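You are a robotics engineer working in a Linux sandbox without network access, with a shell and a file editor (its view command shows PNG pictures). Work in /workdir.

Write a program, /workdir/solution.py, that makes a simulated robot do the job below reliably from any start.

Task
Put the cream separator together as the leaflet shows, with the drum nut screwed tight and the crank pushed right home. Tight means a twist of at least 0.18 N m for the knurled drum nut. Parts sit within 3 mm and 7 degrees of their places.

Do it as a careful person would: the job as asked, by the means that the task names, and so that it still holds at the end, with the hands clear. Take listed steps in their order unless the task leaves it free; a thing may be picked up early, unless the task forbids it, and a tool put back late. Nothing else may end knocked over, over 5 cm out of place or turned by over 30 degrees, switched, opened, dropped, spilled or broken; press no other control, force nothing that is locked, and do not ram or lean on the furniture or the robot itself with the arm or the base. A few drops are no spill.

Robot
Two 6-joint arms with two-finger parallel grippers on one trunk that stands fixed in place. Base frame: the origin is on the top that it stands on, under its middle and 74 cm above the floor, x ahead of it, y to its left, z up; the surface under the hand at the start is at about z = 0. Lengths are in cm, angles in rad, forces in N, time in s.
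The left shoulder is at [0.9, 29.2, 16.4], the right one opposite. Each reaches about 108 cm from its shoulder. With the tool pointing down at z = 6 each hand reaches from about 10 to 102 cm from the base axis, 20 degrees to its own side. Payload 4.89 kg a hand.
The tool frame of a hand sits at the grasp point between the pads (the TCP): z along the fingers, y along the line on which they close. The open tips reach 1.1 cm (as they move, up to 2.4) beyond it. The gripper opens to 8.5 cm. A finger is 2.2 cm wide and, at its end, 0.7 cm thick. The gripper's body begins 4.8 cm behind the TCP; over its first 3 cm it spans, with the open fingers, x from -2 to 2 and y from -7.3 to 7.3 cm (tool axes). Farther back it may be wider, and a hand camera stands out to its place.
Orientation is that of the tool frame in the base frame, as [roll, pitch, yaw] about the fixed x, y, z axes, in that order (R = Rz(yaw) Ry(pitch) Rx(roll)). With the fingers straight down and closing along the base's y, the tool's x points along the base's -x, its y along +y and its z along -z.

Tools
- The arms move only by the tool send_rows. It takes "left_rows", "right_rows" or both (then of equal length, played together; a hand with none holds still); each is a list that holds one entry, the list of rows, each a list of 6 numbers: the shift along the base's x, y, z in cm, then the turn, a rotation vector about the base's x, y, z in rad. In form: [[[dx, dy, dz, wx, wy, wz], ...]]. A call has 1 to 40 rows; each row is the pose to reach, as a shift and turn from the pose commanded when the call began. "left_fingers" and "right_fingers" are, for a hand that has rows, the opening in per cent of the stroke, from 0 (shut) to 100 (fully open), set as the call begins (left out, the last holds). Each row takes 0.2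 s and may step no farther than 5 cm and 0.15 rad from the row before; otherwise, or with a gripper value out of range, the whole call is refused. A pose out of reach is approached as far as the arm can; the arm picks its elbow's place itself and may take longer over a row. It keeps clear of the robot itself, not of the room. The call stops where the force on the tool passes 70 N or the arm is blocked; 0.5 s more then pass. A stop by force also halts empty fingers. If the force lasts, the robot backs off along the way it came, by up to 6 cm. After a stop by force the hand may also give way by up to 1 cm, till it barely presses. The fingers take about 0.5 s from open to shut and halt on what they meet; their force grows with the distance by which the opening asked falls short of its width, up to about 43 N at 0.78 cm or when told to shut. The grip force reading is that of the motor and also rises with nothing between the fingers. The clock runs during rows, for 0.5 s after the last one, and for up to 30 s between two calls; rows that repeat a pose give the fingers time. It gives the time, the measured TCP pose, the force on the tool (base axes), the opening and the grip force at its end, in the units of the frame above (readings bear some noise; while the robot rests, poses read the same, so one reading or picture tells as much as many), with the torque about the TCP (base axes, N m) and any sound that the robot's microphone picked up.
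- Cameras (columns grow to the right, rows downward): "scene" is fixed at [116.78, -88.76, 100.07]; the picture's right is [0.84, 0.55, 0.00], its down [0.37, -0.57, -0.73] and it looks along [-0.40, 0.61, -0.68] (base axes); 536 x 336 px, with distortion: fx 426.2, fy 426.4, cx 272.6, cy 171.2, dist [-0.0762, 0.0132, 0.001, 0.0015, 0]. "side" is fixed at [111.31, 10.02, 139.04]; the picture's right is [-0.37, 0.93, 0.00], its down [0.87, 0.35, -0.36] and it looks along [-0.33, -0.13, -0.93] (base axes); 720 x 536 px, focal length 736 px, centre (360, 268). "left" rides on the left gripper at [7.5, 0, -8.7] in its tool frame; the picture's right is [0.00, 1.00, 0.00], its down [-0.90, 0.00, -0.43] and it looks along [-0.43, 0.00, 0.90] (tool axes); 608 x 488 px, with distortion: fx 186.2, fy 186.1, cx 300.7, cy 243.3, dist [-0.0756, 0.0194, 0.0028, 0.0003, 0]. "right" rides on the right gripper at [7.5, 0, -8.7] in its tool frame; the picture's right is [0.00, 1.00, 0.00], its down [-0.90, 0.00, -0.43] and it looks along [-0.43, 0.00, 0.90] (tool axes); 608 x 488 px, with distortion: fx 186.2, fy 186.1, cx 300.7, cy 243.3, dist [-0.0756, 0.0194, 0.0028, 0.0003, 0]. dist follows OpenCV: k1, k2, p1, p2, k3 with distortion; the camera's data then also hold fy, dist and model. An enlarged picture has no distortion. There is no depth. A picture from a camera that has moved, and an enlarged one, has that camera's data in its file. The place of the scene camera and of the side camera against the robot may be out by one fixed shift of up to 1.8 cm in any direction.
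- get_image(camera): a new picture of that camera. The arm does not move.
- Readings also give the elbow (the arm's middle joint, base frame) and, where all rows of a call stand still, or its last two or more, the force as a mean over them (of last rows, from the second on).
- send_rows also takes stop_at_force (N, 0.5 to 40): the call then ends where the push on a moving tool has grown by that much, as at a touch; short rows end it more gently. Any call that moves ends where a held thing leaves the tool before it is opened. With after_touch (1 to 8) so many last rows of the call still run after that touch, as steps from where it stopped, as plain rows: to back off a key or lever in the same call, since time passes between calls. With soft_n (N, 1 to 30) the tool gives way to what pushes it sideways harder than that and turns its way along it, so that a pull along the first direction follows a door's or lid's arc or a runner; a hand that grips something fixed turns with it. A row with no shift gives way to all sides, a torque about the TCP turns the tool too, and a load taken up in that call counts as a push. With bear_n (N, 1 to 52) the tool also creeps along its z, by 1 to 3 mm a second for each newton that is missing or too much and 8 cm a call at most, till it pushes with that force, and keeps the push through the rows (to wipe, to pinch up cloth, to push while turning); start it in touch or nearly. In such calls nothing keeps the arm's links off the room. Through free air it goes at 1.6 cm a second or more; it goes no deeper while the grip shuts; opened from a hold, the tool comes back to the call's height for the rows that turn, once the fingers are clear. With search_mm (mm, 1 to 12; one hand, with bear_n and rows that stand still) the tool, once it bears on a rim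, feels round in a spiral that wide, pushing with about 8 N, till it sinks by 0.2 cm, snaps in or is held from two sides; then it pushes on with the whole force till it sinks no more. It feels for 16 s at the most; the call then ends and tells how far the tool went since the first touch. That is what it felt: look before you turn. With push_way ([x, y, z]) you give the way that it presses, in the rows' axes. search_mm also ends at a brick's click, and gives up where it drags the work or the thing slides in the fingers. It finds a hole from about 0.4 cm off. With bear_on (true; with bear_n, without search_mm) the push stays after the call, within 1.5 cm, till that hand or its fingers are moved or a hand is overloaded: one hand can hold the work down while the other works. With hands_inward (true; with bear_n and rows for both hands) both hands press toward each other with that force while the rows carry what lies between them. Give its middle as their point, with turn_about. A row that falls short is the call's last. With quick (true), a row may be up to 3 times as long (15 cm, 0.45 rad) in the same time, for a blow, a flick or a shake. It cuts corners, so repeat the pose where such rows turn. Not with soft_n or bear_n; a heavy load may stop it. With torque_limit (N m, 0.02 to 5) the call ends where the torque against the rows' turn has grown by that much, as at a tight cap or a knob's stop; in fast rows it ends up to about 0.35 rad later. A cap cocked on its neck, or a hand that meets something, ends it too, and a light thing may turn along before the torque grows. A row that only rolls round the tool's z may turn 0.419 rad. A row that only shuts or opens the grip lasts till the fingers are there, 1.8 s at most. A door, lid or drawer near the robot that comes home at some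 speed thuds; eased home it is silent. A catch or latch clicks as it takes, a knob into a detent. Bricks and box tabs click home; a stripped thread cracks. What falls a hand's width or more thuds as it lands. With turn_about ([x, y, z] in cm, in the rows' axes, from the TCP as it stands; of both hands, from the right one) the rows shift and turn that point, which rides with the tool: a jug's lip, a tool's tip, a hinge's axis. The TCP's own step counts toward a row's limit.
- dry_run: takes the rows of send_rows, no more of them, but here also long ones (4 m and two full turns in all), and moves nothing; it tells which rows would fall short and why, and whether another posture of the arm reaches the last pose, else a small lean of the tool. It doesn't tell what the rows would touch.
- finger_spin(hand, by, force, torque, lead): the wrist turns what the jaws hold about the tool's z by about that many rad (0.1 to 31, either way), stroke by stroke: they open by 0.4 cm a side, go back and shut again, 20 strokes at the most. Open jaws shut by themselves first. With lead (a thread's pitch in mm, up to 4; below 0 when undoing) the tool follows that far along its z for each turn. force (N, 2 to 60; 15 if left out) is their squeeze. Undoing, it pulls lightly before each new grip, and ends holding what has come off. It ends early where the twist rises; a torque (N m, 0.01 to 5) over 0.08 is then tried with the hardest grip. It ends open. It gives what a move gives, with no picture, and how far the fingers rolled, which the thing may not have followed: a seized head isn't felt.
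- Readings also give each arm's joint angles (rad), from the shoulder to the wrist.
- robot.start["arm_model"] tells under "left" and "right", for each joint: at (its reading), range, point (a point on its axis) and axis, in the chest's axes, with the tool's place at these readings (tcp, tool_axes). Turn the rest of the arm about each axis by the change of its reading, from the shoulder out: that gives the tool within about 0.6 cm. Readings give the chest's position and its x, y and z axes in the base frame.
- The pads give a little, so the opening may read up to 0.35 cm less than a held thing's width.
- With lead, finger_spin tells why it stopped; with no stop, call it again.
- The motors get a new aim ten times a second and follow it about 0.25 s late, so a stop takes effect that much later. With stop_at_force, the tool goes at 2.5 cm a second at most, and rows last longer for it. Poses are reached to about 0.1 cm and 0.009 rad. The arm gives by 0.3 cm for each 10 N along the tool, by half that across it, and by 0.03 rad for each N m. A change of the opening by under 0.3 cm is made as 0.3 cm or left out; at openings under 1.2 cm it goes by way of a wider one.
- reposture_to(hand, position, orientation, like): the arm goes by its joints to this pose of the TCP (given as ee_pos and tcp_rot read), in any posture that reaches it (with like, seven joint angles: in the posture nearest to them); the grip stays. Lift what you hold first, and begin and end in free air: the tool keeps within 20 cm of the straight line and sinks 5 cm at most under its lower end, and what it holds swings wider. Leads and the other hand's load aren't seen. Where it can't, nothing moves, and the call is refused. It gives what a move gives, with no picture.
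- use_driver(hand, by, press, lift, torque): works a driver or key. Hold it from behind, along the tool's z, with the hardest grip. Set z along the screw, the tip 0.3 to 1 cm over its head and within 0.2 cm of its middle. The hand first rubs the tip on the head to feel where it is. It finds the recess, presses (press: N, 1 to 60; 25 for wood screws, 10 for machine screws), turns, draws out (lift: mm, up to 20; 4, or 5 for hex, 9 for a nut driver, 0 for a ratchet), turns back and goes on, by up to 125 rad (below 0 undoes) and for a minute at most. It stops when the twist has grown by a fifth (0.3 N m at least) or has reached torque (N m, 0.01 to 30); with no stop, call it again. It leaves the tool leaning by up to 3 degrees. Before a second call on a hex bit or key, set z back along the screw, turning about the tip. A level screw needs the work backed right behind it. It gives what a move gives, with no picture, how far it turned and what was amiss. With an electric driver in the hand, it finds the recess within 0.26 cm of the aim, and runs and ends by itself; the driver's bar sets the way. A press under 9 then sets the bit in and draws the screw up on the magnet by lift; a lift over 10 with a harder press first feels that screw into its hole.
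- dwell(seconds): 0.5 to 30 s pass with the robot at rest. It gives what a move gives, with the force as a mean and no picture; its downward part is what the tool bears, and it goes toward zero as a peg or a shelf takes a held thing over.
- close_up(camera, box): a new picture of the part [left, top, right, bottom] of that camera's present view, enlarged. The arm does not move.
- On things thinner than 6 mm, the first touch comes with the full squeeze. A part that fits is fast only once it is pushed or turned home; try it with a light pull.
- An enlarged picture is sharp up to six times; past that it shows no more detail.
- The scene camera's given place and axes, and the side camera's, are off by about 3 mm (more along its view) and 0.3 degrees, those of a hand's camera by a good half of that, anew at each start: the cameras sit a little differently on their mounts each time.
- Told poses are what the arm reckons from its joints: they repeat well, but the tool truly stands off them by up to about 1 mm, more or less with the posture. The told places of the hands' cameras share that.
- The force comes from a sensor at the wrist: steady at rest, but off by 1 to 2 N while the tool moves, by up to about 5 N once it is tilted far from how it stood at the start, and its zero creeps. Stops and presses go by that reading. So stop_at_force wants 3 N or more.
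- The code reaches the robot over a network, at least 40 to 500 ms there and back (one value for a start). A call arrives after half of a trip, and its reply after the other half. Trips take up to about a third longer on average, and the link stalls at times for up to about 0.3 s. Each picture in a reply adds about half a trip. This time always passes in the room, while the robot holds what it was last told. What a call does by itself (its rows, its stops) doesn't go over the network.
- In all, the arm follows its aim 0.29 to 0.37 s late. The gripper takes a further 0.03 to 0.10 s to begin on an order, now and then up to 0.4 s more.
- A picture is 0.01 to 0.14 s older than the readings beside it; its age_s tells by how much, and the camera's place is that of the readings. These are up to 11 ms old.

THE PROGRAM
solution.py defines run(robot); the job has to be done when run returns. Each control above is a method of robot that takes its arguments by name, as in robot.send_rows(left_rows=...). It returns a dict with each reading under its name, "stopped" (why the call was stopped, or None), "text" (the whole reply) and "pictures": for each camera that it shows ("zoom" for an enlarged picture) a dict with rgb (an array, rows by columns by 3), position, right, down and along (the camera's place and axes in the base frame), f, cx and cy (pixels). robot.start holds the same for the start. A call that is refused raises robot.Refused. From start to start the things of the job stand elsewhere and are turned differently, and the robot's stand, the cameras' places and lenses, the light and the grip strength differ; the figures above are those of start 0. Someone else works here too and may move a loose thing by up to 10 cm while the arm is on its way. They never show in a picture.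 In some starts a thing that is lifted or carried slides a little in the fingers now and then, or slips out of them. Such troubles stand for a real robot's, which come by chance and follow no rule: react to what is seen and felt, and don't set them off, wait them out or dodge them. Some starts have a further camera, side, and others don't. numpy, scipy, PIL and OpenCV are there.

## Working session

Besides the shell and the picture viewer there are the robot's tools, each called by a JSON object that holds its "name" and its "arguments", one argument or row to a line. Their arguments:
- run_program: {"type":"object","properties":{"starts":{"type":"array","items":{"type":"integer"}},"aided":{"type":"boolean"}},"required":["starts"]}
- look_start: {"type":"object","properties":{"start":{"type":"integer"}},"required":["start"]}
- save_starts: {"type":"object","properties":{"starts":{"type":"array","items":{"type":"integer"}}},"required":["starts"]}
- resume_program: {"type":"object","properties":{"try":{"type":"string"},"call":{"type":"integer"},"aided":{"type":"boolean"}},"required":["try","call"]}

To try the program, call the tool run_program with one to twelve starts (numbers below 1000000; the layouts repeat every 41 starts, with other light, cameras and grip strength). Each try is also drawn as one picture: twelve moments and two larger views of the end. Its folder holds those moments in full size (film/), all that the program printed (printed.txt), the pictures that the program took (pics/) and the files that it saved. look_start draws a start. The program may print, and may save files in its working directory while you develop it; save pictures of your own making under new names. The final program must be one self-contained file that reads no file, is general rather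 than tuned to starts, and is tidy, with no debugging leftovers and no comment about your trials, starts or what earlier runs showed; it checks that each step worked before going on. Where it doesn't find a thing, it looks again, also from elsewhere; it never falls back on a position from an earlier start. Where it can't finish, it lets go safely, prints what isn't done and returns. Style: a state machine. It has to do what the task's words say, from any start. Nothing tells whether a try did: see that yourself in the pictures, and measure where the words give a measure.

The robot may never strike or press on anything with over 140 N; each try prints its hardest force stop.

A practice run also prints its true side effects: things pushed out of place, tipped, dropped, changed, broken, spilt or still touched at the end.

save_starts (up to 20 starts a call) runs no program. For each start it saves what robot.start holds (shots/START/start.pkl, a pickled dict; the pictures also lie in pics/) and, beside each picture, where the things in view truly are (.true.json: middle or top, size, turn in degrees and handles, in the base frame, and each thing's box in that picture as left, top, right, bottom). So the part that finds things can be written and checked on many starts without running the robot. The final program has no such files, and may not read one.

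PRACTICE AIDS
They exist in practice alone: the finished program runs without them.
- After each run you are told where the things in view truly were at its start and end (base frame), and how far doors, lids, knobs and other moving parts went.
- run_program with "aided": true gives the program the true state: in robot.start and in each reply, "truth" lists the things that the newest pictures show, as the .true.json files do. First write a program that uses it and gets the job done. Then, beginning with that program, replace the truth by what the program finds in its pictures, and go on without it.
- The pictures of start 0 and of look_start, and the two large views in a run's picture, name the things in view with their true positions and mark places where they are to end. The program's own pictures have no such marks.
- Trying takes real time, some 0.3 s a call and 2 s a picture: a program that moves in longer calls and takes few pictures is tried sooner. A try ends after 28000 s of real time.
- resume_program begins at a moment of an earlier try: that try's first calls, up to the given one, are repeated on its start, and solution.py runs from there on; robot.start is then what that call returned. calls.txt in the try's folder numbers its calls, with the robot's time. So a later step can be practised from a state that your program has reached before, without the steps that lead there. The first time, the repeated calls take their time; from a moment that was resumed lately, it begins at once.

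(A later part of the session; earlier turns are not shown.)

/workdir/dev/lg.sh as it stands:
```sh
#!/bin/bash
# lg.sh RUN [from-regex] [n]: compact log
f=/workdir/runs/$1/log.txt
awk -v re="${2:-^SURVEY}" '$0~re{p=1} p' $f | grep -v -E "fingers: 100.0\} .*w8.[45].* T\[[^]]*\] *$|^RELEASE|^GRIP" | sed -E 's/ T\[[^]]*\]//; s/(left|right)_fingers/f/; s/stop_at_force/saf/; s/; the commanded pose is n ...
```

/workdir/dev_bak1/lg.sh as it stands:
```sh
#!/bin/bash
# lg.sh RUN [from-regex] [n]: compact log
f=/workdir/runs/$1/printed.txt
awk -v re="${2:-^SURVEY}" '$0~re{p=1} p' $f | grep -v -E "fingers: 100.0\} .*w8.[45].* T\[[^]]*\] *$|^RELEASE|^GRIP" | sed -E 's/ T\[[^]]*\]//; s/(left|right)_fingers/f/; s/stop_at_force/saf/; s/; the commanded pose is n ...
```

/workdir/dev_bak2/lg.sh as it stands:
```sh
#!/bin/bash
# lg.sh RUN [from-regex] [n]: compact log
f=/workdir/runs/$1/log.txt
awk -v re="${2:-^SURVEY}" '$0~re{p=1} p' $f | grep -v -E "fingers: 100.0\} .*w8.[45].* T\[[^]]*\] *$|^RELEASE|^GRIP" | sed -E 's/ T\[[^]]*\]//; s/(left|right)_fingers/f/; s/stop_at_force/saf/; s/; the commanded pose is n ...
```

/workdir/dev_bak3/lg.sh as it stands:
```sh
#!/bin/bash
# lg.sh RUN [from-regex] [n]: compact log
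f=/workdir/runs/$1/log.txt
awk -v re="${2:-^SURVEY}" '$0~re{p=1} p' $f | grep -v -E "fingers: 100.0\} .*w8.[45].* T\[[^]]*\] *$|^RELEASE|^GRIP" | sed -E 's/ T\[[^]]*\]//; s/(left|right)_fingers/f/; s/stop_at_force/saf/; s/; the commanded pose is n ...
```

{"name": "run_program", "arguments": {
  "starts": [0,3,7,12,13,20,21,25,28,31],
  "aided": true
}}

```text
start 0: the program ran to its end; ended at 2387 s after 852 calls; force stops 0; side effects: none; picture: runs/037_start0/film.png
truly, at the start (base frame, cm): separator stand middle [50.5, 7.9, 5.2], turned -86.0 degrees; drum bottom middle [29.4, -34.7, 4.9], turned 5.0 degrees; drum seal middle [39.4, -30.2, 1.9], turned 90.0 degrees; milk distributor middle [39.4, -21.8, 3.1], turned 90.0 degrees; cone disc middle [69.4, -41.7, 1.3], turned -25.0 degrees; cone disc middle [64.6, -30.2, 2.5], turned 90.0 degrees; cone disc middle [64.6, -21.8, 2.5], turned 90.0 degrees; cone disc middle [63.3, -3.6, 0.8], turned 178.0 degrees; cone disc middle [60.8, -42.4, 1.6], turned 70.0 degrees; cone disc middle [56.2, -30.2, 2.5], turned 90.0 degrees; cone disc middle [56.2, -21.8, 2.5], turned 90.0 degrees; brass cone middle [66.8, 5.6, 1.1], turned 143.0 degrees; drum hood middle [39.4, -13.4, 4.0], turned 90.0 degrees; milk float middle [47.5, -27.5, 1.8], turned -82.0 degrees; milk stopper middle [47.8, -21.8, 4.6], turned 90.0 degrees; separator crank middle [47.9, -13.5, 1.8], turned 90.0 degrees
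truly, at the end (base frame, cm): separator stand middle [50.5, 7.9, 5.2], turned -86.0 degrees; drum bottom middle [50.4, 10.2, 10.7], turned 4.0 degrees; drum seal middle [50.4, 10.2, 7.8], turned 108.0 degrees; milk distributor middle [50.3, 10.2, 10.3], turned 118.0 degrees; cone disc middle [50.4, 10.2, 11.8], turned 25.0 degrees; cone disc middle [50.3, 10.2, 10.9], turned 136.0 degrees; cone disc middle [50.3, 10.2, 9.9], turned 118.0 degrees; cone disc middle [50.3, 10.2, 8.9], turned -155.0 degrees; cone disc middle [50.4, 10.2, 11.3], turned 120.0 degrees; cone disc middle [50.3, 10.2, 10.4], turned 140.0 degrees; cone disc middle [50.3, 10.2, 9.4], turned 94.0 degrees; brass cone middle [50.4, 10.2, 12.6], turned 151.0 degrees; drum hood middle [50.3, 10.3, 11.1], turned 100.0 degrees; milk float middle [50.1, 10.5, 18.1], turned -86.0 degrees; milk stopper middle [47.7, -21.9, 4.6], turned 90.0 degrees; separator crank middle [47.8, -13.6, 1.8], turned 90.0 degrees
cone disc: it has left the fingers
brass cone: the fingers missed it
brass cone: it isn't where it was
float: it has left the fingers
float: it isn't in its place
float: there is no room to take it
float: there is no room to take it
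float: there is no room to take it
float: not found
float: it isn't in its place
float: not found
float: it isn't in its place
float: there is no room to take it
float: there is no room to take it
float: not found
float: it isn't in its place
float: the fingers missed it
float: no way to take it
float: there is no room to take it
float: there is no room to take it
float: there is no room to take it
Not put on: float, tank, stopper, crank

start 3: the program ran to its end; ended at 1235 s after 462 calls; force stops 0; side effects: none; picture: runs/037_start3/film.png
truly, at the start (base frame, cm): separator stand middle [52.4, 9.5, 5.2], turned 25.0 degrees; drum bottom middle [36.1, -38.6, 5.7], turned 91.0 degrees; drum seal middle [35.9, -30.3, 1.9], turned 91.0 degrees; milk distributor middle [27.0, -32.8, 2.3], turned 176.0 degrees; cone disc middle [63.0, -42.2, 1.6], turned -164.0 degrees; cone disc middle [61.1, -29.6, 2.5], turned 91.0 degrees; cone disc middle [60.9, -21.2, 2.5], turned 91.0 degrees; cone disc middle [60.7, -12.8, 2.5], turned 91.0 degrees; cone disc middle [52.9, -43.8, 1.3], turned 42.0 degrees; cone disc middle [52.7, -29.8, 2.5], turned 91.0 degrees; cone disc middle [52.5, -21.4, 2.5], turned 91.0 degrees; brass cone middle [52.3, -9.3, 1.9], turned 86.0 degrees; drum hood middle [35.4, 4.0, 3.2], turned -95.0 degrees; milk float middle [43.6, -32.1, 1.8], turned 179.0 degrees; milk stopper middle [44.1, -21.6, 4.6], turned 91.0 degrees; separator crank middle [44.0, -13.3, 1.8], turned 91.0 degrees
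truly, at the end (base frame, cm): separator stand middle [52.4, 9.5, 5.2], turned 25.0 degrees; drum bottom middle [50.3, 8.5, 10.7], turned 112.0 degrees; drum seal middle [50.3, 8.6, 7.8], turned 20.0 degrees; milk distributor middle [50.3, 8.5, 10.3], turned -140.0 degrees; cone disc middle [50.4, 8.6, 11.3], turned -116.0 degrees; cone disc middle [50.4, 8.6, 10.9], turned 136.0 degrees; cone disc middle [50.4, 8.6, 9.9], turned 113.0 degrees; cone disc middle [50.3, 8.6, 8.9], turned 113.0 degrees; cone disc middle [50.3, 8.5, 11.8], turned 106.0 degrees; cone disc middle [50.3, 8.6, 10.4], turned 136.0 degrees; cone disc middle [50.4, 8.6, 9.4], turned 115.0 degrees; brass cone middle [50.3, 8.5, 12.6], turned 111.0 degrees; drum hood middle [50.3, 8.6, 11.1], turned -101.0 degrees; milk float middle [50.3, 8.5, 18.1], turned -134.0 degrees; milk stopper middle [50.2, 8.5, 23.5], turned -154.0 degrees; separator crank middle [61.3, 13.6, 4.9], turned 25.0 degrees
seal: the fingers missed it
seal: it isn't where it was
crank: put down to be taken anew
crank: it doesn't sit in its place
The separator is put together.

start 7: the program ran to its end; ended at 1993 s after 734 calls; force stops 0; side effects: none; picture: runs/037_start7/film.png
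truly, at the start (base frame, cm): separator stand middle [55.0, 11.2, 5.2], turned 94.0 degrees; drum bottom middle [44.4, -33.6, 5.7], turned 90.0 degrees; drum seal middle [44.4, -25.2, 1.9], turned 90.0 degrees; milk distributor middle [37.0, -18.0, 2.3], turned 167.0 degrees; cone disc middle [69.6, -33.6, 2.5], turned 90.0 degrees; cone disc middle [69.6, -25.2, 2.5], turned 90.0 degrees; cone disc middle [69.6, -16.8, 2.5], turned 90.0 degrees; cone disc middle [70.3, 5.7, 0.8], turned -140.0 degrees; cone disc middle [61.2, -33.6, 2.5], turned 90.0 degrees; cone disc middle [61.2, -25.2, 2.5], turned 90.0 degrees; cone disc middle [61.2, -16.8, 2.6], turned 76.0 degrees; brass cone middle [67.8, -4.7, 1.9], turned 65.0 degrees; drum hood middle [44.4, -8.4, 4.0], turned 90.0 degrees; milk float middle [52.8, -25.2, 1.8], turned 90.0 degrees; milk stopper middle [57.5, -14.0, 1.4], turned 116.0 degrees; separator crank middle [52.8, -8.4, 1.8], turned 92.0 degrees
truly, at the end (base frame, cm): separator stand middle [55.0, 11.2, 5.2], turned 94.0 degrees; drum bottom middle [55.2, 8.9, 10.7], turned 91.0 degrees; drum seal middle [55.1, 9.0, 7.8], turned -17.0 degrees; milk distributor middle [55.2, 8.9, 10.3], turned -169.0 degrees; cone disc middle [55.3, 8.9, 11.3], turned 137.0 degrees; cone disc middle [55.2, 8.9, 10.4], turned 115.0 degrees; cone disc middle [55.2, 8.9, 9.4], turned 115.0 degrees; cone disc middle [55.2, 9.0, 8.9], turned -138.0 degrees; cone disc middle [55.2, 8.9, 10.9], turned 138.0 degrees; cone disc middle [55.2, 8.9, 9.9], turned 115.0 degrees; cone disc middle [55.2, 8.9, 11.8], turned 104.0 degrees; brass cone middle [55.2, 8.9, 12.6], turned 67.0 degrees; drum hood middle [55.1, 8.9, 11.1], turned 94.0 degrees; milk float middle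 [52.8, -25.1, 1.8], turned 90.0 degrees; milk stopper middle [57.5, -13.9, 1.4], turned 116.0 degrees; separator crank middle [52.9, -8.3, 1.8], turned 92.0 degrees
steel spout: it isn't where it was
steel spout: not found
steel spout: it isn't in its place
steel spout: not found
steel spout: it isn't in its place
steel spout: not found
steel spout: it isn't in its place
steel spout: not found
steel spout: it isn't in its place
steel spout: not found
steel spout: it isn't in its place
steel spout: not found
Not put on: steel spout, cream spout, float chamber, float, tank, stopper, crank

start 12: the program ran to its end; ended at 918 s after 385 calls; force stops 0; side effects: none; picture: runs/037_start12/film.png
truly, at the start (base frame, cm): separator stand middle [44.9, 9.5, 5.2], turned 88.0 degrees; drum bottom middle [30.6, -35.8, 5.7], turned -42.0 degrees; drum seal middle [34.4, -25.2, 1.9], turned 90.0 degrees; milk distributor middle [34.4, -16.8, 3.1], turned 90.0 degrees; cone disc middle [64.8, -35.6, 1.4], turned 125.0 degrees; cone disc middle [59.6, -25.2, 2.5], turned 90.0 degrees; cone disc middle [59.6, -16.8, 2.5], turned 90.0 degrees; cone disc middle [57.9, 19.8, 0.8], turned -62.0 degrees; cone disc middle [51.2, -33.6, 2.5], turned 90.0 degrees; cone disc middle [51.2, -25.2, 2.5], turned 90.0 degrees; cone disc middle [51.2, -16.8, 2.5], turned 90.0 degrees; brass cone middle [55.8, 10.1, 1.1], turned -177.0 degrees; drum hood middle [34.4, -8.4, 4.0], turned 90.0 degrees; milk float middle [43.6, -31.0, 1.8], turned 160.0 degrees; milk stopper middle [41.3, -19.9, 1.4], turned 73.0 degrees; separator crank middle [42.9, -8.5, 1.8], turned 90.0 degrees
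truly, at the end (base frame, cm): separator stand middle [44.9, 9.5, 5.2], turned 88.0 degrees; drum bottom middle [44.8, 7.2, 10.7], turned -1.0 degrees; drum seal middle [34.4, -25.2, 1.9], turned 90.0 degrees; milk distributor middle [34.4, -16.8, 3.1], turned 90.0 degrees; cone disc middle [64.8, -35.6, 1.4], turned 125.0 degrees; cone disc middle [59.6, -25.2, 2.5], turned 90.0 degrees; cone disc middle [59.6, -16.8, 2.5], turned 90.0 degrees; cone disc middle [57.9, 19.8, 0.8], turned -62.0 degrees; cone disc middle [51.2, -33.6, 2.5], turned 90.0 degrees; cone disc middle [51.2, -25.2, 2.5], turned 90.0 degrees; cone disc middle [51.2, -16.8, 2.5], turned 90.0 degrees; brass cone middle [55.8, 10.1, 1.1], turned -177.0 degrees; drum hood middle [34.4, -8.4, 4.0], turned 90.0 degrees; milk float middle [43.6, -31.0, 1.8], turned 160.0 degrees; milk stopper middle [41.3, -19.9, 1.4], turned 73.0 degrees; separator crank middle [42.9, -8.5, 1.8], turned 90.0 degrees
seal: it isn't where it was
seal: not found
seal: it isn't in its place
seal: not found
seal: it isn't in its place
seal: not found
seal: it isn't in its place
seal: not found
seal: it isn't in its place
seal: not found
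seal: it isn't in its place
seal: not found
Not put on: seal, distributor, cone disc, cone disc, cone disc, cone disc, cone disc, cone disc, cone disc, brass cone, hood, drum nut, steel spout, cream spout, float chamber, float, tank, stopper, crank

start 13: the program ran to its end; ended at 1188 s after 430 calls; force stops 0; side effects: none; picture: runs/037_start13/film.png
truly, at the start (base frame, cm): separator stand middle [44.0, 12.1, 5.2], turned 90.0 degrees; drum bottom middle [22.6, -22.3, 4.9], turned 135.0 degrees; drum seal middle [34.4, -25.2, 1.9], turned 90.0 degrees; milk distributor middle [34.4, -16.8, 3.1], turned 90.0 degrees; cone disc middle [63.9, -33.6, 1.6], turned -144.0 degrees; cone disc middle [59.6, -25.2, 2.5], turned 90.0 degrees; cone disc middle [59.6, -16.8, 2.5], turned 90.0 degrees; cone disc middle [61.6, -2.5, 1.3], turned -173.0 degrees; cone disc middle [51.2, -33.6, 2.5], turned 90.0 degrees; cone disc middle [51.2, -25.2, 2.5], turned 90.0 degrees; cone disc middle [51.2, -16.8, 2.5], turned 90.0 degrees; brass cone middle [55.9, 7.1, 1.1], turned 17.0 degrees; drum hood middle [34.4, -8.4, 4.0], turned 90.0 degrees; milk float middle [42.8, -25.2, 1.8], turned 90.0 degrees; milk stopper middle [42.8, -16.8, 4.6], turned 90.0 degrees; separator crank middle [42.9, -8.5, 1.8], turned 90.0 degrees
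truly, at the end (base frame, cm): separator stand middle [44.0, 12.1, 5.2], turned 90.0 degrees; drum bottom middle [44.0, 9.8, 10.7], turned 87.0 degrees; drum seal middle [44.1, 9.7, 7.8], turned 123.0 degrees; milk distributor middle [44.0, 9.8, 10.3], turned 110.0 degrees; cone disc middle [44.0, 9.7, 11.8], turned -102.0 degrees; cone disc middle [44.0, 9.8, 10.4], turned 133.0 degrees; cone disc middle [44.0, 9.7, 9.4], turned 110.0 degrees; cone disc middle [44.0, 9.8, 10.9], turned -153.0 degrees; cone disc middle [44.0, 9.7, 11.3], turned 132.0 degrees; cone disc middle [44.0, 9.8, 9.9], turned 134.0 degrees; cone disc middle [44.0, 9.7, 8.9], turned 110.0 degrees; brass cone middle [43.9, 9.8, 12.6], turned 14.0 degrees; drum hood middle [44.0, 9.8, 11.1], turned 88.0 degrees; milk float middle [44.0, 9.5, 18.1], turned 134.0 degrees; milk stopper middle [44.1, 9.5, 23.5], turned 91.0 degrees; separator crank middle [44.0, 21.8, 4.9], turned 89.0 degrees
crank: put down to be taken anew
crank: put down to be taken anew
The separator is put together.

start 20: the program ran to its end; ended at 2496 s after 811 calls; force stops 0; side effects: none; picture: runs/037_start20/film.png
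truly, at the start (base frame, cm): separator stand middle [54.8, 6.5, 5.2], turned 90.0 degrees; drum bottom middle [31.0, -31.6, 2.0], turned -160.0 degrees; drum seal middle [44.4, -25.2, 1.9], turned 90.0 degrees; milk distributor middle [44.4, -16.8, 3.1], turned 90.0 degrees; cone disc middle [74.3, -34.7, 1.5], turned -1.0 degrees; cone disc middle [69.6, -25.2, 2.5], turned 90.0 degrees; cone disc middle [69.6, -16.8, 2.5], turned 90.0 degrees; cone disc middle [67.0, 6.4, 0.8], turned 102.0 degrees; cone disc middle [61.2, -33.6, 2.5], turned 90.0 degrees; cone disc middle [61.2, -25.2, 2.5], turned 90.0 degrees; cone disc middle [61.2, -16.8, 2.5], turned 90.0 degrees; brass cone middle [59.8, 22.7, 1.1], turned -86.0 degrees; drum hood middle [44.4, -8.4, 4.0], turned 90.0 degrees; milk float middle [52.8, -25.2, 1.8], turned 90.0 degrees; milk stopper middle [52.1, -39.1, 0.9], turned -103.0 degrees; separator crank middle [52.9, -8.5, 1.8], turned 90.0 degrees
truly, at the end (base frame, cm): separator stand middle [54.7, 6.4, 5.2], turned 90.0 degrees; drum bottom middle [54.7, 4.2, 10.7], turned 177.0 degrees; drum seal middle [54.7, 4.1, 7.8], turned 110.0 degrees; milk distributor middle [54.6, 4.2, 10.3], turned 110.0 degrees; cone disc middle [54.7, 4.2, 11.8], turned 52.0 degrees; cone disc middle [54.7, 4.2, 10.9], turned -177.0 degrees; cone disc middle [54.7, 4.2, 9.9], turned 112.0 degrees; cone disc middle [54.6, 4.2, 8.9], turned 100.0 degrees; cone disc middle [54.7, 4.2, 11.3], turned 133.0 degrees; cone disc middle [54.7, 4.2, 10.4], turned 109.0 degrees; cone disc middle [54.6, 4.1, 9.4], turned 110.0 degrees; brass cone middle [54.7, 4.2, 12.6], turned -88.0 degrees; drum hood middle [54.7, 4.2, 11.1], turned 92.0 degrees; milk float middle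 [54.8, 4.0, 18.1], turned 117.0 degrees; milk stopper middle [54.8, 4.0, 23.5], turned 90.0 degrees; separator crank middle [54.6, 16.2, 4.9], turned 90.0 degrees
ken anew
drum bottom: put down to be taken anew
cone disc: it has left the fingers
cone disc: it isn't in its place
cone disc: it has left the fingers
stopper: there is no room to take it
stopper: put down to be taken anew
stopper: there is no room to take it
stopper: there is no room to take it
stopper: it has left the fingers
crank: it has left the fingers
crank: put down to be taken anew
crank: put down to be taken anew
crank: it isn't in its place
crank: it has left the fingers
crank: it isn't in its place
crank: put down to be taken anew
crank: the fingers missed it
crank: it isn't where it was
crank: it isn't in its place
crank: put down to be taken anew
The separator is put together.

start 21: the program ran to its end; ended at 802 s after 281 calls; force stops 0; side effects: none; picture: runs/037_start21/film.png
truly, at the start (base frame, cm): separator stand middle [53.9, -3.5, 5.2], turned 91.0 degrees; drum bottom middle [30.6, -47.9, 2.0], turned 67.0 degrees; drum seal middle [44.6, -38.8, 1.9], turned 90.0 degrees; milk distributor middle [46.4, -31.4, 3.1], turned -25.0 degrees; cone disc middle [73.1, -51.9, 1.3], turned 75.0 degrees; cone disc middle [75.3, -43.6, 1.4], turned -112.0 degrees; cone disc middle [73.8, -31.2, 1.6], turned 78.0 degrees; cone disc middle [71.5, -14.7, 0.8], turned -153.0 degrees; cone disc middle [59.0, -52.0, 1.5], turned -48.0 degrees; cone disc middle [61.4, -38.8, 2.5], turned 90.0 degrees; cone disc middle [61.4, -30.4, 2.5], turned 90.0 degrees; brass cone middle [66.7, -0.9, 1.1], turned 4.0 degrees; drum hood middle [44.5, -22.0, 4.0], turned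 90.0 degrees; milk float middle [53.4, -36.3, 1.8], turned -161.0 degrees; milk stopper middle [53.0, -30.4, 4.6], turned 90.0 degrees; separator crank middle [53.0, -22.1, 1.8], turned 90.0 degrees
truly, at the end (base frame, cm): separator stand middle [53.9, -3.5, 5.2], turned 91.0 degrees; drum bottom middle [54.0, -5.7, 10.7], turned 1.0 degrees; drum seal middle [44.1, -38.3, 1.8], turned 84.0 degrees; milk distributor middle [49.9, -27.6, 3.1], turned -26.0 degrees; cone disc middle [73.1, -51.9, 1.3], turned 75.0 degrees; cone disc middle [75.3, -43.6, 1.4], turned -112.0 degrees; cone disc middle [73.7, -31.2, 1.6], turned 78.0 degrees; cone disc middle [71.5, -14.7, 0.8], turned -153.0 degrees; cone disc middle [59.0, -52.0, 1.5], turned -48.0 degrees; cone disc middle [61.4, -38.8, 2.5], turned 90.0 degrees; cone disc middle [61.3, -30.4, 2.5], turned 90.0 degrees; brass cone middle [66.7, -0.9, 1.1], turned 4.0 degrees; drum hood middle [44.5, -22.0, 4.0], turned 90.0 degrees; milk float middle [53.3, -36.3, 1.8], turned -161.0 degrees; milk stopper middle [52.9, -30.4, 4.6], turned 90.0 degrees; separator crank middle [53.0, -22.1, 1.8], turned 90.0 degrees
drum bottom: put down to be taken anew
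drum bottom: put down to be taken anew
seal: the fingers missed it
seal: it isn't where it was
seal: it isn't where it was
seal: there is no room to take it
Not put on: seal, distributor, cone disc, cone disc, cone disc, cone disc, cone disc, cone disc, cone disc, brass cone, hood, drum nut, steel spout, cream spout, float chamber, float, tank, stopper, crank

start 25: the program did not end by itself; ended at 7076 s after 859 calls; force stops 1, the hardest at 70 N; side effects: none; picture: runs/037_start25/film.png
truly, at the start (base frame, cm): separator stand middle [47.0, 9.4, 5.2], turned 103.0 degrees; drum bottom middle [25.0, -24.3, 4.9], turned -29.0 degrees; drum seal middle [34.4, -25.2, 1.9], turned 90.0 degrees; milk distributor middle [37.8, -16.2, 3.1], turned -29.0 degrees; cone disc middle [56.8, -36.0, 1.6], turned 126.0 degrees; cone disc middle [59.6, -25.2, 2.5], turned 90.0 degrees; cone disc middle [59.6, -16.8, 2.5], turned 90.0 degrees; cone disc middle [60.6, 1.8, 0.8], turned -42.0 degrees; cone disc middle [47.9, -35.8, 1.6], turned -48.0 degrees; cone disc middle [51.2, -25.2, 2.5], turned 90.0 degrees; cone disc middle [51.2, -16.8, 2.5], turned 90.0 degrees; brass cone middle [55.1, -6.9, 1.9], turned 153.0 degrees; drum hood middle [34.4, -8.4, 4.0], turned 90.0 degrees; milk float middle [42.8, -25.2, 1.8], turned 90.0 degrees; milk stopper middle [45.3, -15.4, 1.4], turned -136.0 degrees; separator crank middle [42.9, -8.5, 1.8], turned 90.0 degrees
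truly, at the end (base frame, cm): separator stand middle [47.1, 9.4, 5.2], turned 103.0 degrees; drum bottom middle [47.6, 7.2, 10.7], turned -78.0 degrees; drum seal middle [47.6, 7.2, 7.8], turned 152.0 degrees; milk distributor middle [47.6, 7.1, 10.3], turned -10.0 degrees; cone disc middle [47.7, 7.1, 11.8], turned 177.0 degrees; cone disc middle [47.7, 7.1, 10.9], turned 137.0 degrees; cone disc middle [47.7, 7.1, 9.9], turned 137.0 degrees; cone disc middle [47.7, 7.1, 8.9], turned -20.0 degrees; cone disc middle [47.7, 7.1, 11.3], turned 21.0 degrees; cone disc middle [47.7, 7.1, 10.4], turned 137.0 degrees; cone disc middle [47.7, 7.1, 9.4], turned 114.0 degrees; brass cone middle [47.6, 7.1, 12.6], turned 179.0 degrees; drum hood middle [47.6, 7.2, 11.2], turned 96.0 degrees; milk float middle [42.8, -25.2, 1.8], turned 90.0 degrees; milk stopper middle [45.3, -15.4, 1.4], turned -136.0 degrees; separator crank middle [42.9, -8.5, 1.8], turned 90.0 degrees

start 28: the program ran to its end; ended at 1165 s after 447 calls; force stops 0; side effects: none; picture: runs/037_start28/film.png
truly, at the start (base frame, cm): separator stand middle [44.7, 5.9, 5.2], turned -25.0 degrees; drum bottom middle [25.9, -42.3, 4.6], turned 20.0 degrees; drum seal middle [34.4, -30.2, 1.9], turned 90.0 degrees; milk distributor middle [36.7, -21.3, 3.1], turned -110.0 degrees; cone disc middle [59.6, -38.6, 2.5], turned 90.0 degrees; cone disc middle [59.6, -30.2, 2.5], turned 90.0 degrees; cone disc middle [59.6, -21.8, 2.5], turned 90.0 degrees; cone disc middle [55.1, -14.1, 1.6], turned 143.0 degrees; cone disc middle [50.2, -42.1, 1.6], turned 90.0 degrees; cone disc middle [51.2, -30.2, 2.5], turned 90.0 degrees; cone disc middle [51.2, -21.8, 2.5], turned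 90.0 degrees; brass cone middle [60.7, -0.2, 1.1], turned 7.0 degrees; drum hood middle [33.3, -7.5, 3.7], turned -87.0 degrees; milk float middle [43.5, -34.6, 1.8], turned -8.0 degrees; milk stopper middle [44.3, -24.0, 1.4], turned -36.0 degrees; separator crank middle [42.9, -13.5, 1.8], turned 90.0 degrees
truly, at the end (base frame, cm): separator stand middle [44.7, 5.9, 5.2], turned -25.0 degrees; drum bottom middle [42.6, 6.9, 10.7], turned -26.0 degrees; drum seal middle [42.7, 6.9, 7.8], turned 48.0 degrees; milk distributor middle [42.6, 6.9, 10.3], turned -93.0 degrees; cone disc middle [42.7, 6.9, 11.3], turned 131.0 degrees; cone disc middle [42.7, 6.9, 10.9], turned 132.0 degrees; cone disc middle [42.7, 6.9, 9.9], turned 131.0 degrees; cone disc middle [42.7, 6.9, 8.9], turned 163.0 degrees; cone disc middle [42.7, 6.9, 11.8], turned 154.0 degrees; cone disc middle [42.7, 6.9, 10.4], turned 132.0 degrees; cone disc middle [42.7, 6.9, 9.4], turned 132.0 degrees; brass cone middle [42.6, 6.9, 12.6], turned 25.0 degrees; drum hood middle [42.7, 6.9, 11.1], turned -92.0 degrees; milk float middle [42.7, 6.9, 18.1], turned 33.0 degrees; milk stopper middle [42.7, 6.8, 23.5], turned 155.0 degrees; separator crank middle [53.5, 1.8, 4.9], turned -25.0 degrees
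drum bottom: put down to be taken anew
distributor: it doesn't go on
stopper: there is no room to take it
The separator is put together.

start 31: the program ran to its end; ended at 1690 s after 546 calls; force stops 0; side effects: none; picture: runs/037_start31/film.png
truly, at the start (base frame, cm): separator stand middle [62.5, 14.5, 5.2], turned 1.0 degrees; drum bottom middle [36.5, -30.7, 4.6], turned 178.0 degrees; drum seal middle [44.4, -20.2, 1.9], turned 90.0 degrees; milk distributor middle [47.3, -13.5, 3.1], turned -87.0 degrees; cone disc middle [73.2, -33.0, 1.3], turned -79.0 degrees; cone disc middle [69.6, -20.2, 2.5], turned 90.0 degrees; cone disc middle [69.6, -11.8, 2.5], turned 90.0 degrees; cone disc middle [68.1, 30.6, 1.3], turned -20.0 degrees; cone disc middle [57.5, -33.7, 1.4], turned -127.0 degrees; cone disc middle [61.2, -20.2, 2.5], turned 90.0 degrees; cone disc middle [61.2, -11.8, 2.5], turned 90.0 degrees; brass cone middle [61.2, -3.4, 2.8], turned 90.0 degrees; drum hood middle [44.4, -3.4, 4.0], turned 90.0 degrees; milk float middle [53.2, -19.0, 1.8], turned -10.0 degrees; milk stopper middle [54.7, -10.4, 1.4], turned 36.0 degrees; separator crank middle [52.9, -3.5, 1.8], turned 90.0 degrees
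truly, at the end (base frame, cm): separator stand middle [62.5, 14.5, 5.2], turned 1.0 degrees; drum bottom middle [60.2, 14.4, 10.7], turned 178.0 degrees; drum seal middle [60.1, 14.4, 7.8], turned 141.0 degrees; milk distributor middle [60.2, 14.4, 10.3], turned -70.0 degrees; cone disc middle [60.2, 14.5, 11.3], turned -37.0 degrees; cone disc middle [60.2, 14.5, 10.4], turned 110.0 degrees; cone disc middle [60.2, 14.4, 9.4], turned 110.0 degrees; cone disc middle [60.2, 14.5, 10.9], turned -46.0 degrees; cone disc middle [60.2, 14.5, 11.8], turned -96.0 degrees; cone disc middle [60.2, 14.5, 9.9], turned 110.0 degrees; cone disc middle [60.2, 14.4, 8.9], turned 111.0 degrees; brass cone middle [60.2, 14.4, 12.6], turned 109.0 degrees; drum hood middle [60.2, 14.4, 11.1], turned 92.0 degrees; milk float middle [60.2, 14.4, 18.1], turned 13.0 degrees; milk stopper middle [60.2, 14.4, 23.5], turned 174.0 degrees; separator crank middle [72.2, 14.6, 4.9], turned 1.0 degrees
drum bottom: the fingers missed it
drum bottom: put down to be taken anew
cone disc: it has left the fingers
stopper: there is no room to take it
crank: it has left the fingers
crank: put down to be taken anew
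crank: it has left the fingers
crank: put down to be taken anew
The separator is put together.
```

```bash
cd /workdir/dev; echo == 12; W=230 ./lg.sh 037_start12 "^CHOOSE seal" 22; echo == 7; W=230 ./lg.sh 037_start7 "^CHOOSE steel" 22
```

```text
== 12
CHOOSE seal right t=154 c69
 plan right cost 3.67 lean 45 [36.7,-27.14,5.16] j [0.2,0.3,2.0,1.6,1.8,-0.2] cpu 2.5
APPROACH seal right t=154 c69
 c70  {f: 15.29} -> [36.6,-27.13,8.33] w1.29 F[0.5,-2.2,0.7]  
 fit seal s0.72 n113 d[0.04,-0.01,-0.09] -> [34.53,-25.16,1.77] y0 t0.9 err [0.12,0.04,0.07] t0 #15
 fit seal s0.72 n110 d[0.0,-0.0,0.0] -> [34.52,-25.16,1.7] y0 t0.0 err [0.12,0.04,0.0] t0 #16
 plan right cost 4.09 lean 45 [33.91,-28.07,5.0] j [-0.2,0.2,2.2,1.7,1.3,0.2] cpu 2.3
TIP seal right t=161 c71
 c72  {f: 0.0} -> [36.48,-21.79,5.44] w0.00 F[0.3,-0.5,1.0]  
 c73  {saf: 4.0} -> [36.43,-21.88,4.62] w0.00 F[-0.3,0.1,1.0]  
 c74  {saf: 4.0} -> [36.51,-21.78,4.42] w0.00 F[0.1,0.5,1.2]  
APPROACH seal right t=175 c75
 c76  {f: 15.29} -> [33.86,-28.03,8.93] w1.29 F[-2.1,-2.3,2.8]  
 fit seal s0.27 n53 d[0.45,-0.23,-0.01] -> [35.06,-25.22,1.69] y60 t16.1 err [0.68,0.03,-0.02] t0 #17
 fit seal s0.31 n95 d[-0.17,0.28,-0.32] -> [34.9,-24.95,1.37] y59 t22.7 err [0.48,0.33,-0.34] t0 #18
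seal: it isn't where it was
 plan right cost 4.11 lean 45 [33.91,-28.07,4.99] j [-0.2,0.2,2.2,1.7,1.3,0.2] cpu 0.3
HUNT seal right t=184 c79
 locate L1 seal cpu4: [34.52,-25.19,1.63] y0 t0.7 0.78 err [0.1,0.0,-0.1] t0
 fit seal s0.34 n462 d[-0.01,0.05,-0.13] -> [34.51,-25.14,1.5] y2 t7.0 err [0.12,0.04,-0.2] t0 #19
 fit seal s0.32 n666 d[0.0,0.0,0.0] -> [34.51,-25.14,1.5] y2 t7.0 err [0.12,0.04,-0.2] t0 #20
CHOOSE seal right t=215 c91
== 7
CHOOSE steel spout right t=702 c273
 plan left cost 0.87 lean 1 [72.14,38.53,7.37] j [-0.1,0.5,1.6,2.2,1.6,2.0] cpu 0.9
APPROACH steel spout left t=708 c274
 fit steel spout s0.56 n505 d[0.18,-0.14,0.08] -> [72.34,38.46,1.05] y82 t0.1  #121
 fit steel spout s0.30 n504 d[0.03,-0.06,0.02] -> [72.32,38.47,0.82] y83 t0.0  #122
 fit steel spout s0.31 n997 d[-0.09,0.02,-0.09] -> [72.25,38.47,0.96] y81 t0.6  #123
steel spout: it isn't where it was
 plan left cost 0.87 lean 1 [72.14,38.53,7.37] j [-0.1,0.5,1.6,2.2,1.6,2.0] cpu 0.6
HUNT steel spout left t=716 c278
 locate L1 steel spout cpu23: [72.25,38.55,0.93] y82 t0.5 0.47 ; [72.02,38.23,5.91] y82 t171.0 0.39 ; [73.4,38.44,0.98] y77 t12.7 0.36 
 fit steel spout s0.29 n1518 d[0.01,-0.03,-0.02] -> [72.26,38.53,0.91] y81 t0.9  #124
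 fit steel spout s0.30 n1516 d[0.0,0.0,0.0] -> [72.26,38.53,0.91] y81 t0.9  #125
 fit steel spout s0.23 n1106 d[0.25,-0.14,0.18] -> [72.27,38.09,6.1] y82 t172.6  #126
 fit steel spout s0.21 n1227 d[0.0,0.0,0.0] -> [72.27,38.09,6.1] y82 t172.6  #127
 fit steel spout s0.28 n1508 d[-1.13,0.07,-0.06] -> [72.27,38.52,0.92] y72 t0.8  #128
 fit steel spout s0.28 n1524 d[0.0,0.0,0.0] -> [72.27,38.52,0.92] y72 t0.8  #129
CHOOSE steel spout left t=785 c302
 plan left cost 0.87 lean 1 [72.14,38.53,7.37] j [-0.1,0.5,1.6,2.2,1.6,2.0] cpu 0.0
SEARCH steel spout left t=785 c302
 locate L2 steel spout cpu50: [72.12,38.6,1.01] y81 t0.8 0.41 ; [42.53,54.94,14.03] y90 t91.2 0.29 ; [72.41,38.75,6.19] y72 t169.1 0.29 
 fit steel spout s0.29 n1502 d[0.12,-0.07,-0.11] -> [72.25,38.53,0.9] y81 t0.9  #130
 fit steel spout s0.29 n1523 d[0.0,0.0,0.0] -> [72.25,38.53,0.9] y81 t0.9  #131
```

```bash
cd /workdir/dev; echo == 25; W=260 ./lg.sh 037_start25 "^CHOOSE drum nut" 50
```

```text
== 25
CHOOSE drum nut right t=839 c323
 plan right cost 0.55 lean 6 [41.12,-35.68,3.42] j [-0.2,0.0,2.4,2.4,1.6,-0.5] cpu 0.2
APPROACH drum nut right t=839 c323
 c324  {f: 45.88} -> [41.49,-35.5,7.65] w3.92 F[-0.8,-0.3,1.1]  
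 fit drum nut s0.74 n120 d[0.15,0.02,0.09] -> [41.02,-35.76,0.92] y-1 t0.5  #124
 fit drum nut s0.67 n118 d[0.0,-0.01,0.01] -> [41.07,-35.76,0.81] y-1 t0.0  #125
 fit drum nut s0.65 n332 d[0.0,0.0,0.03] -> [41.03,-35.76,0.95] y-1 t0.4  #126
 plan right cost 0.53 lean 0 [41.02,-35.78,3.56] j [-0.2,-0.0,2.5,2.5,1.6,-1.8] cpu 0.6
 c328  {f: 45.88} -> [41.09,-35.8,5.37] w3.92 F[-0.5,-0.4,1.6]  
 c329  {saf: 4.0} -> [40.99,-35.76,3.54] w3.92 F[-0.3,-0.2,1.3]  
 c330  {f: 0.0} -> [40.99,-35.76,3.54] w2.83 F[-0.4,-0.1,1.5]  
CARRY drum nut right t=860 c331
 c332  {} -> [47.78,6.63,21.31] w0.00 F[-1.0,-0.4,1.4] load [47.81,6.65,18.72] y57 t0.0 stopped in row 19 (right hand): the held thing left the tool
 c333  {f: 0.0} -> [47.76,6.62,21.27] w0.00 F[-1.0,-1.2,0.8] load [47.79,6.64,18.68] y57 t0.2 
 c334  {f: 45.88} -> [47.77,6.62,21.27] w3.89 F[-1.0,-1.2,0.8] load [47.8,6.64,18.68] y57 t0.2 
 LOST at [47.8,6.6,19.2] stand [47.7,7.1]
drum nut: it has left the fingers
 plan right cost 0.23 lean 0 [47.63,7.12,17.91] j [0.7,0.4,1.5,1.9,1.6,-1.9] cpu 0.2
INSPECT drum nut right t=871 c335
 onlook 1 [0.0,-1.69,-1.1] s0.51 n474 cpu0.2
 fit drum nut s0.40 n309 d[-0.02,0.05,-1.09] -> [47.64,7.18,13.33] y103 t2.3  #127
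 fit drum nut s0.39 n307 d[-0.02,0.05,-1.59] -> [47.64,7.18,13.33] y103 t2.1  #128
 fit drum nut s0.07 n536 d[0.01,0.02,-0.09] -> [47.66,7.16,15.33] y103 t0.4  #129
 fit machine s0.60 n2112 d[0.0,0.0,0.0] -> [47.66,7.14,0.07] y103 t0.0  #130
 fit machine s0.60 n1947 d[0.0,0.0,0.0] -> [47.66,7.14,0.07] y103 t0.0  #131
 fit drum nut s0.42 n305 d[-0.02,0.02,-1.38] -> [47.64,7.15,13.34] y98 t5.1  #132
 fit drum nut s0.34 n576 d[0.0,0.0,0.0] -> [47.64,7.15,13.34] y98 t5.1  #133
 fit drum nut s0.09 n536 d[0.02,0.04,-0.36] -> [47.67,7.17,14.96] y108 t4.3  #134
 fit drum nut s0.07 n573 d[0.0,0.0,0.0] -> [47.67,7.17,14.96] y108 t4.3  #135
 fit drum nut s0.09 n570 d[0.19,-0.31,0.04] -> [47.85,6.82,15.96] y104 t9.7  #136
 fit drum nut s0.09 n568 d[0.0,0.0,0.0] -> [47.85,6.82,15.96] y104 t9.7  #137
drum nut: it isn't in its place
HUNT drum nut right t=885 c342
 locate L5 drum nut cpu3: [50.34,0.86,1.16] y-170 t87.1 0.47 ; [50.42,0.32,1.01] y-1 t3.5 0.00 
 fit drum nut s0.44 n426 d[-0.03,0.08,0.22] -> [50.31,0.94,1.37] y-170 t88.0  #138
 fit drum nut s0.42 n470 d[0.0,0.0,0.0] -> [50.31,0.94,1.37] y-170 t88.0  #139
CHOOSE drum nut right t=920 c354
 plan right cost 12.05 lean 33 [50.71,-1.36,2.68] j [0.3,0.5,2.0,2.6,1.0,1.7] cpu 1.9
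APPROACH drum nut right t=920 c354
 c355  {f: 45.88} -> [51.24,-4.19,7.13] w3.92 F[-0.9,0.3,0.3]  
 fit drum nut s0.53 n158 d[-0.02,-0.08,0.28] -> [50.29,0.87,1.65] y-171 t90.2  #140
 fit drum nut s0.54 n316 d[0.01,0.02,-0.11] -> [50.3,0.88,1.54] y-171 t90.2  #141
 plan right cost 11.71 lean 35 [50.68,-1.47,2.76] j [0.3,0.5,2.0,2.6,1.0,1.7] cpu 1.7
 c359  {f: 45.88} -> [50.96,-2.97,4.99] w3.89 F[-2.1,0.5,1.0]  
 c360  {saf: 4.0} -> [50.72,-1.48,2.76] w3.92 F[-1.1,0.5,2.3]  
 c361  {f: 0.0} -> [50.73,-1.49,2.76] w2.83 F[-1.0,0.5,2.3]  
CARRY drum nut right t=944 c362
 plan right cost 11.71 lean 35 [50.68,-1.47,2.76] j [0.3,0.5,2.0,2.6,1.0,1.7] cpu 0.0
SET_DOWN drum nut right t=944 c362
 fit drum nut s0.49 n136 d[0.02,0.38,0.09] -> [35.24,-14.7,3.03] y171 t3.6  #142
```

```bash
cd /workdir; ls; ls dev; wc -l dev/[a-h]_*.py
```

```text
dev
dev_bak1
dev_bak2
dev_bak3
pics
runs
shots
solution.py
start0
surveys
_all.py
a_geom.py
b_parts.py
b_table.py
c_vis.py
d_arm.py
e1.py
e10.py
e11.py
e12.py
e13.py
e14.py
e15.py
e16.py
e17.py
e18.py
e19.py
e2.py
e20.py
e21.py
e22.py
e3.py
e4.py
e5.py
e6.py
e7.py
e8.py
e9.py
e_hand.py
ed.py
f_find.py
fl.sh
g_leaf.py
g_more.py
g_parts.py
g_plan.py
g_stand.py
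geofit.py
h_job.py
lg.sh
lib0.py
mk.sh
ortho.py
t1.py
t_arm.py
t_armov.py
t_crank.py
t_crank2.py
t_det.py
t_det2.py
t_drum.py
t_fix.py
t_loc0.py
t_mem.py
t_mos.py
t_mos2.py
t_plan.py
t_rep.py
t_route.py
t_s2.py
t_seat.py
t_slide.py
t_stat.py
t_v.py
t_why.py
ut.py
x_lib.py
y_k.py
y_seat.py
y_skip.py
z_dev.py
   267 dev/a_geom.py
    99 dev/b_parts.py
   149 dev/b_table.py
   162 dev/c_vis.py
    62 dev/d_arm.py
   170 dev/e_hand.py
   329 dev/f_find.py
    15 dev/g_leaf.py
    37 dev/g_more.py
    48 dev/g_parts.py
   386 dev/g_plan.py
    13 dev/g_stand.py
   659 dev/h_job.py
  2396 total
```

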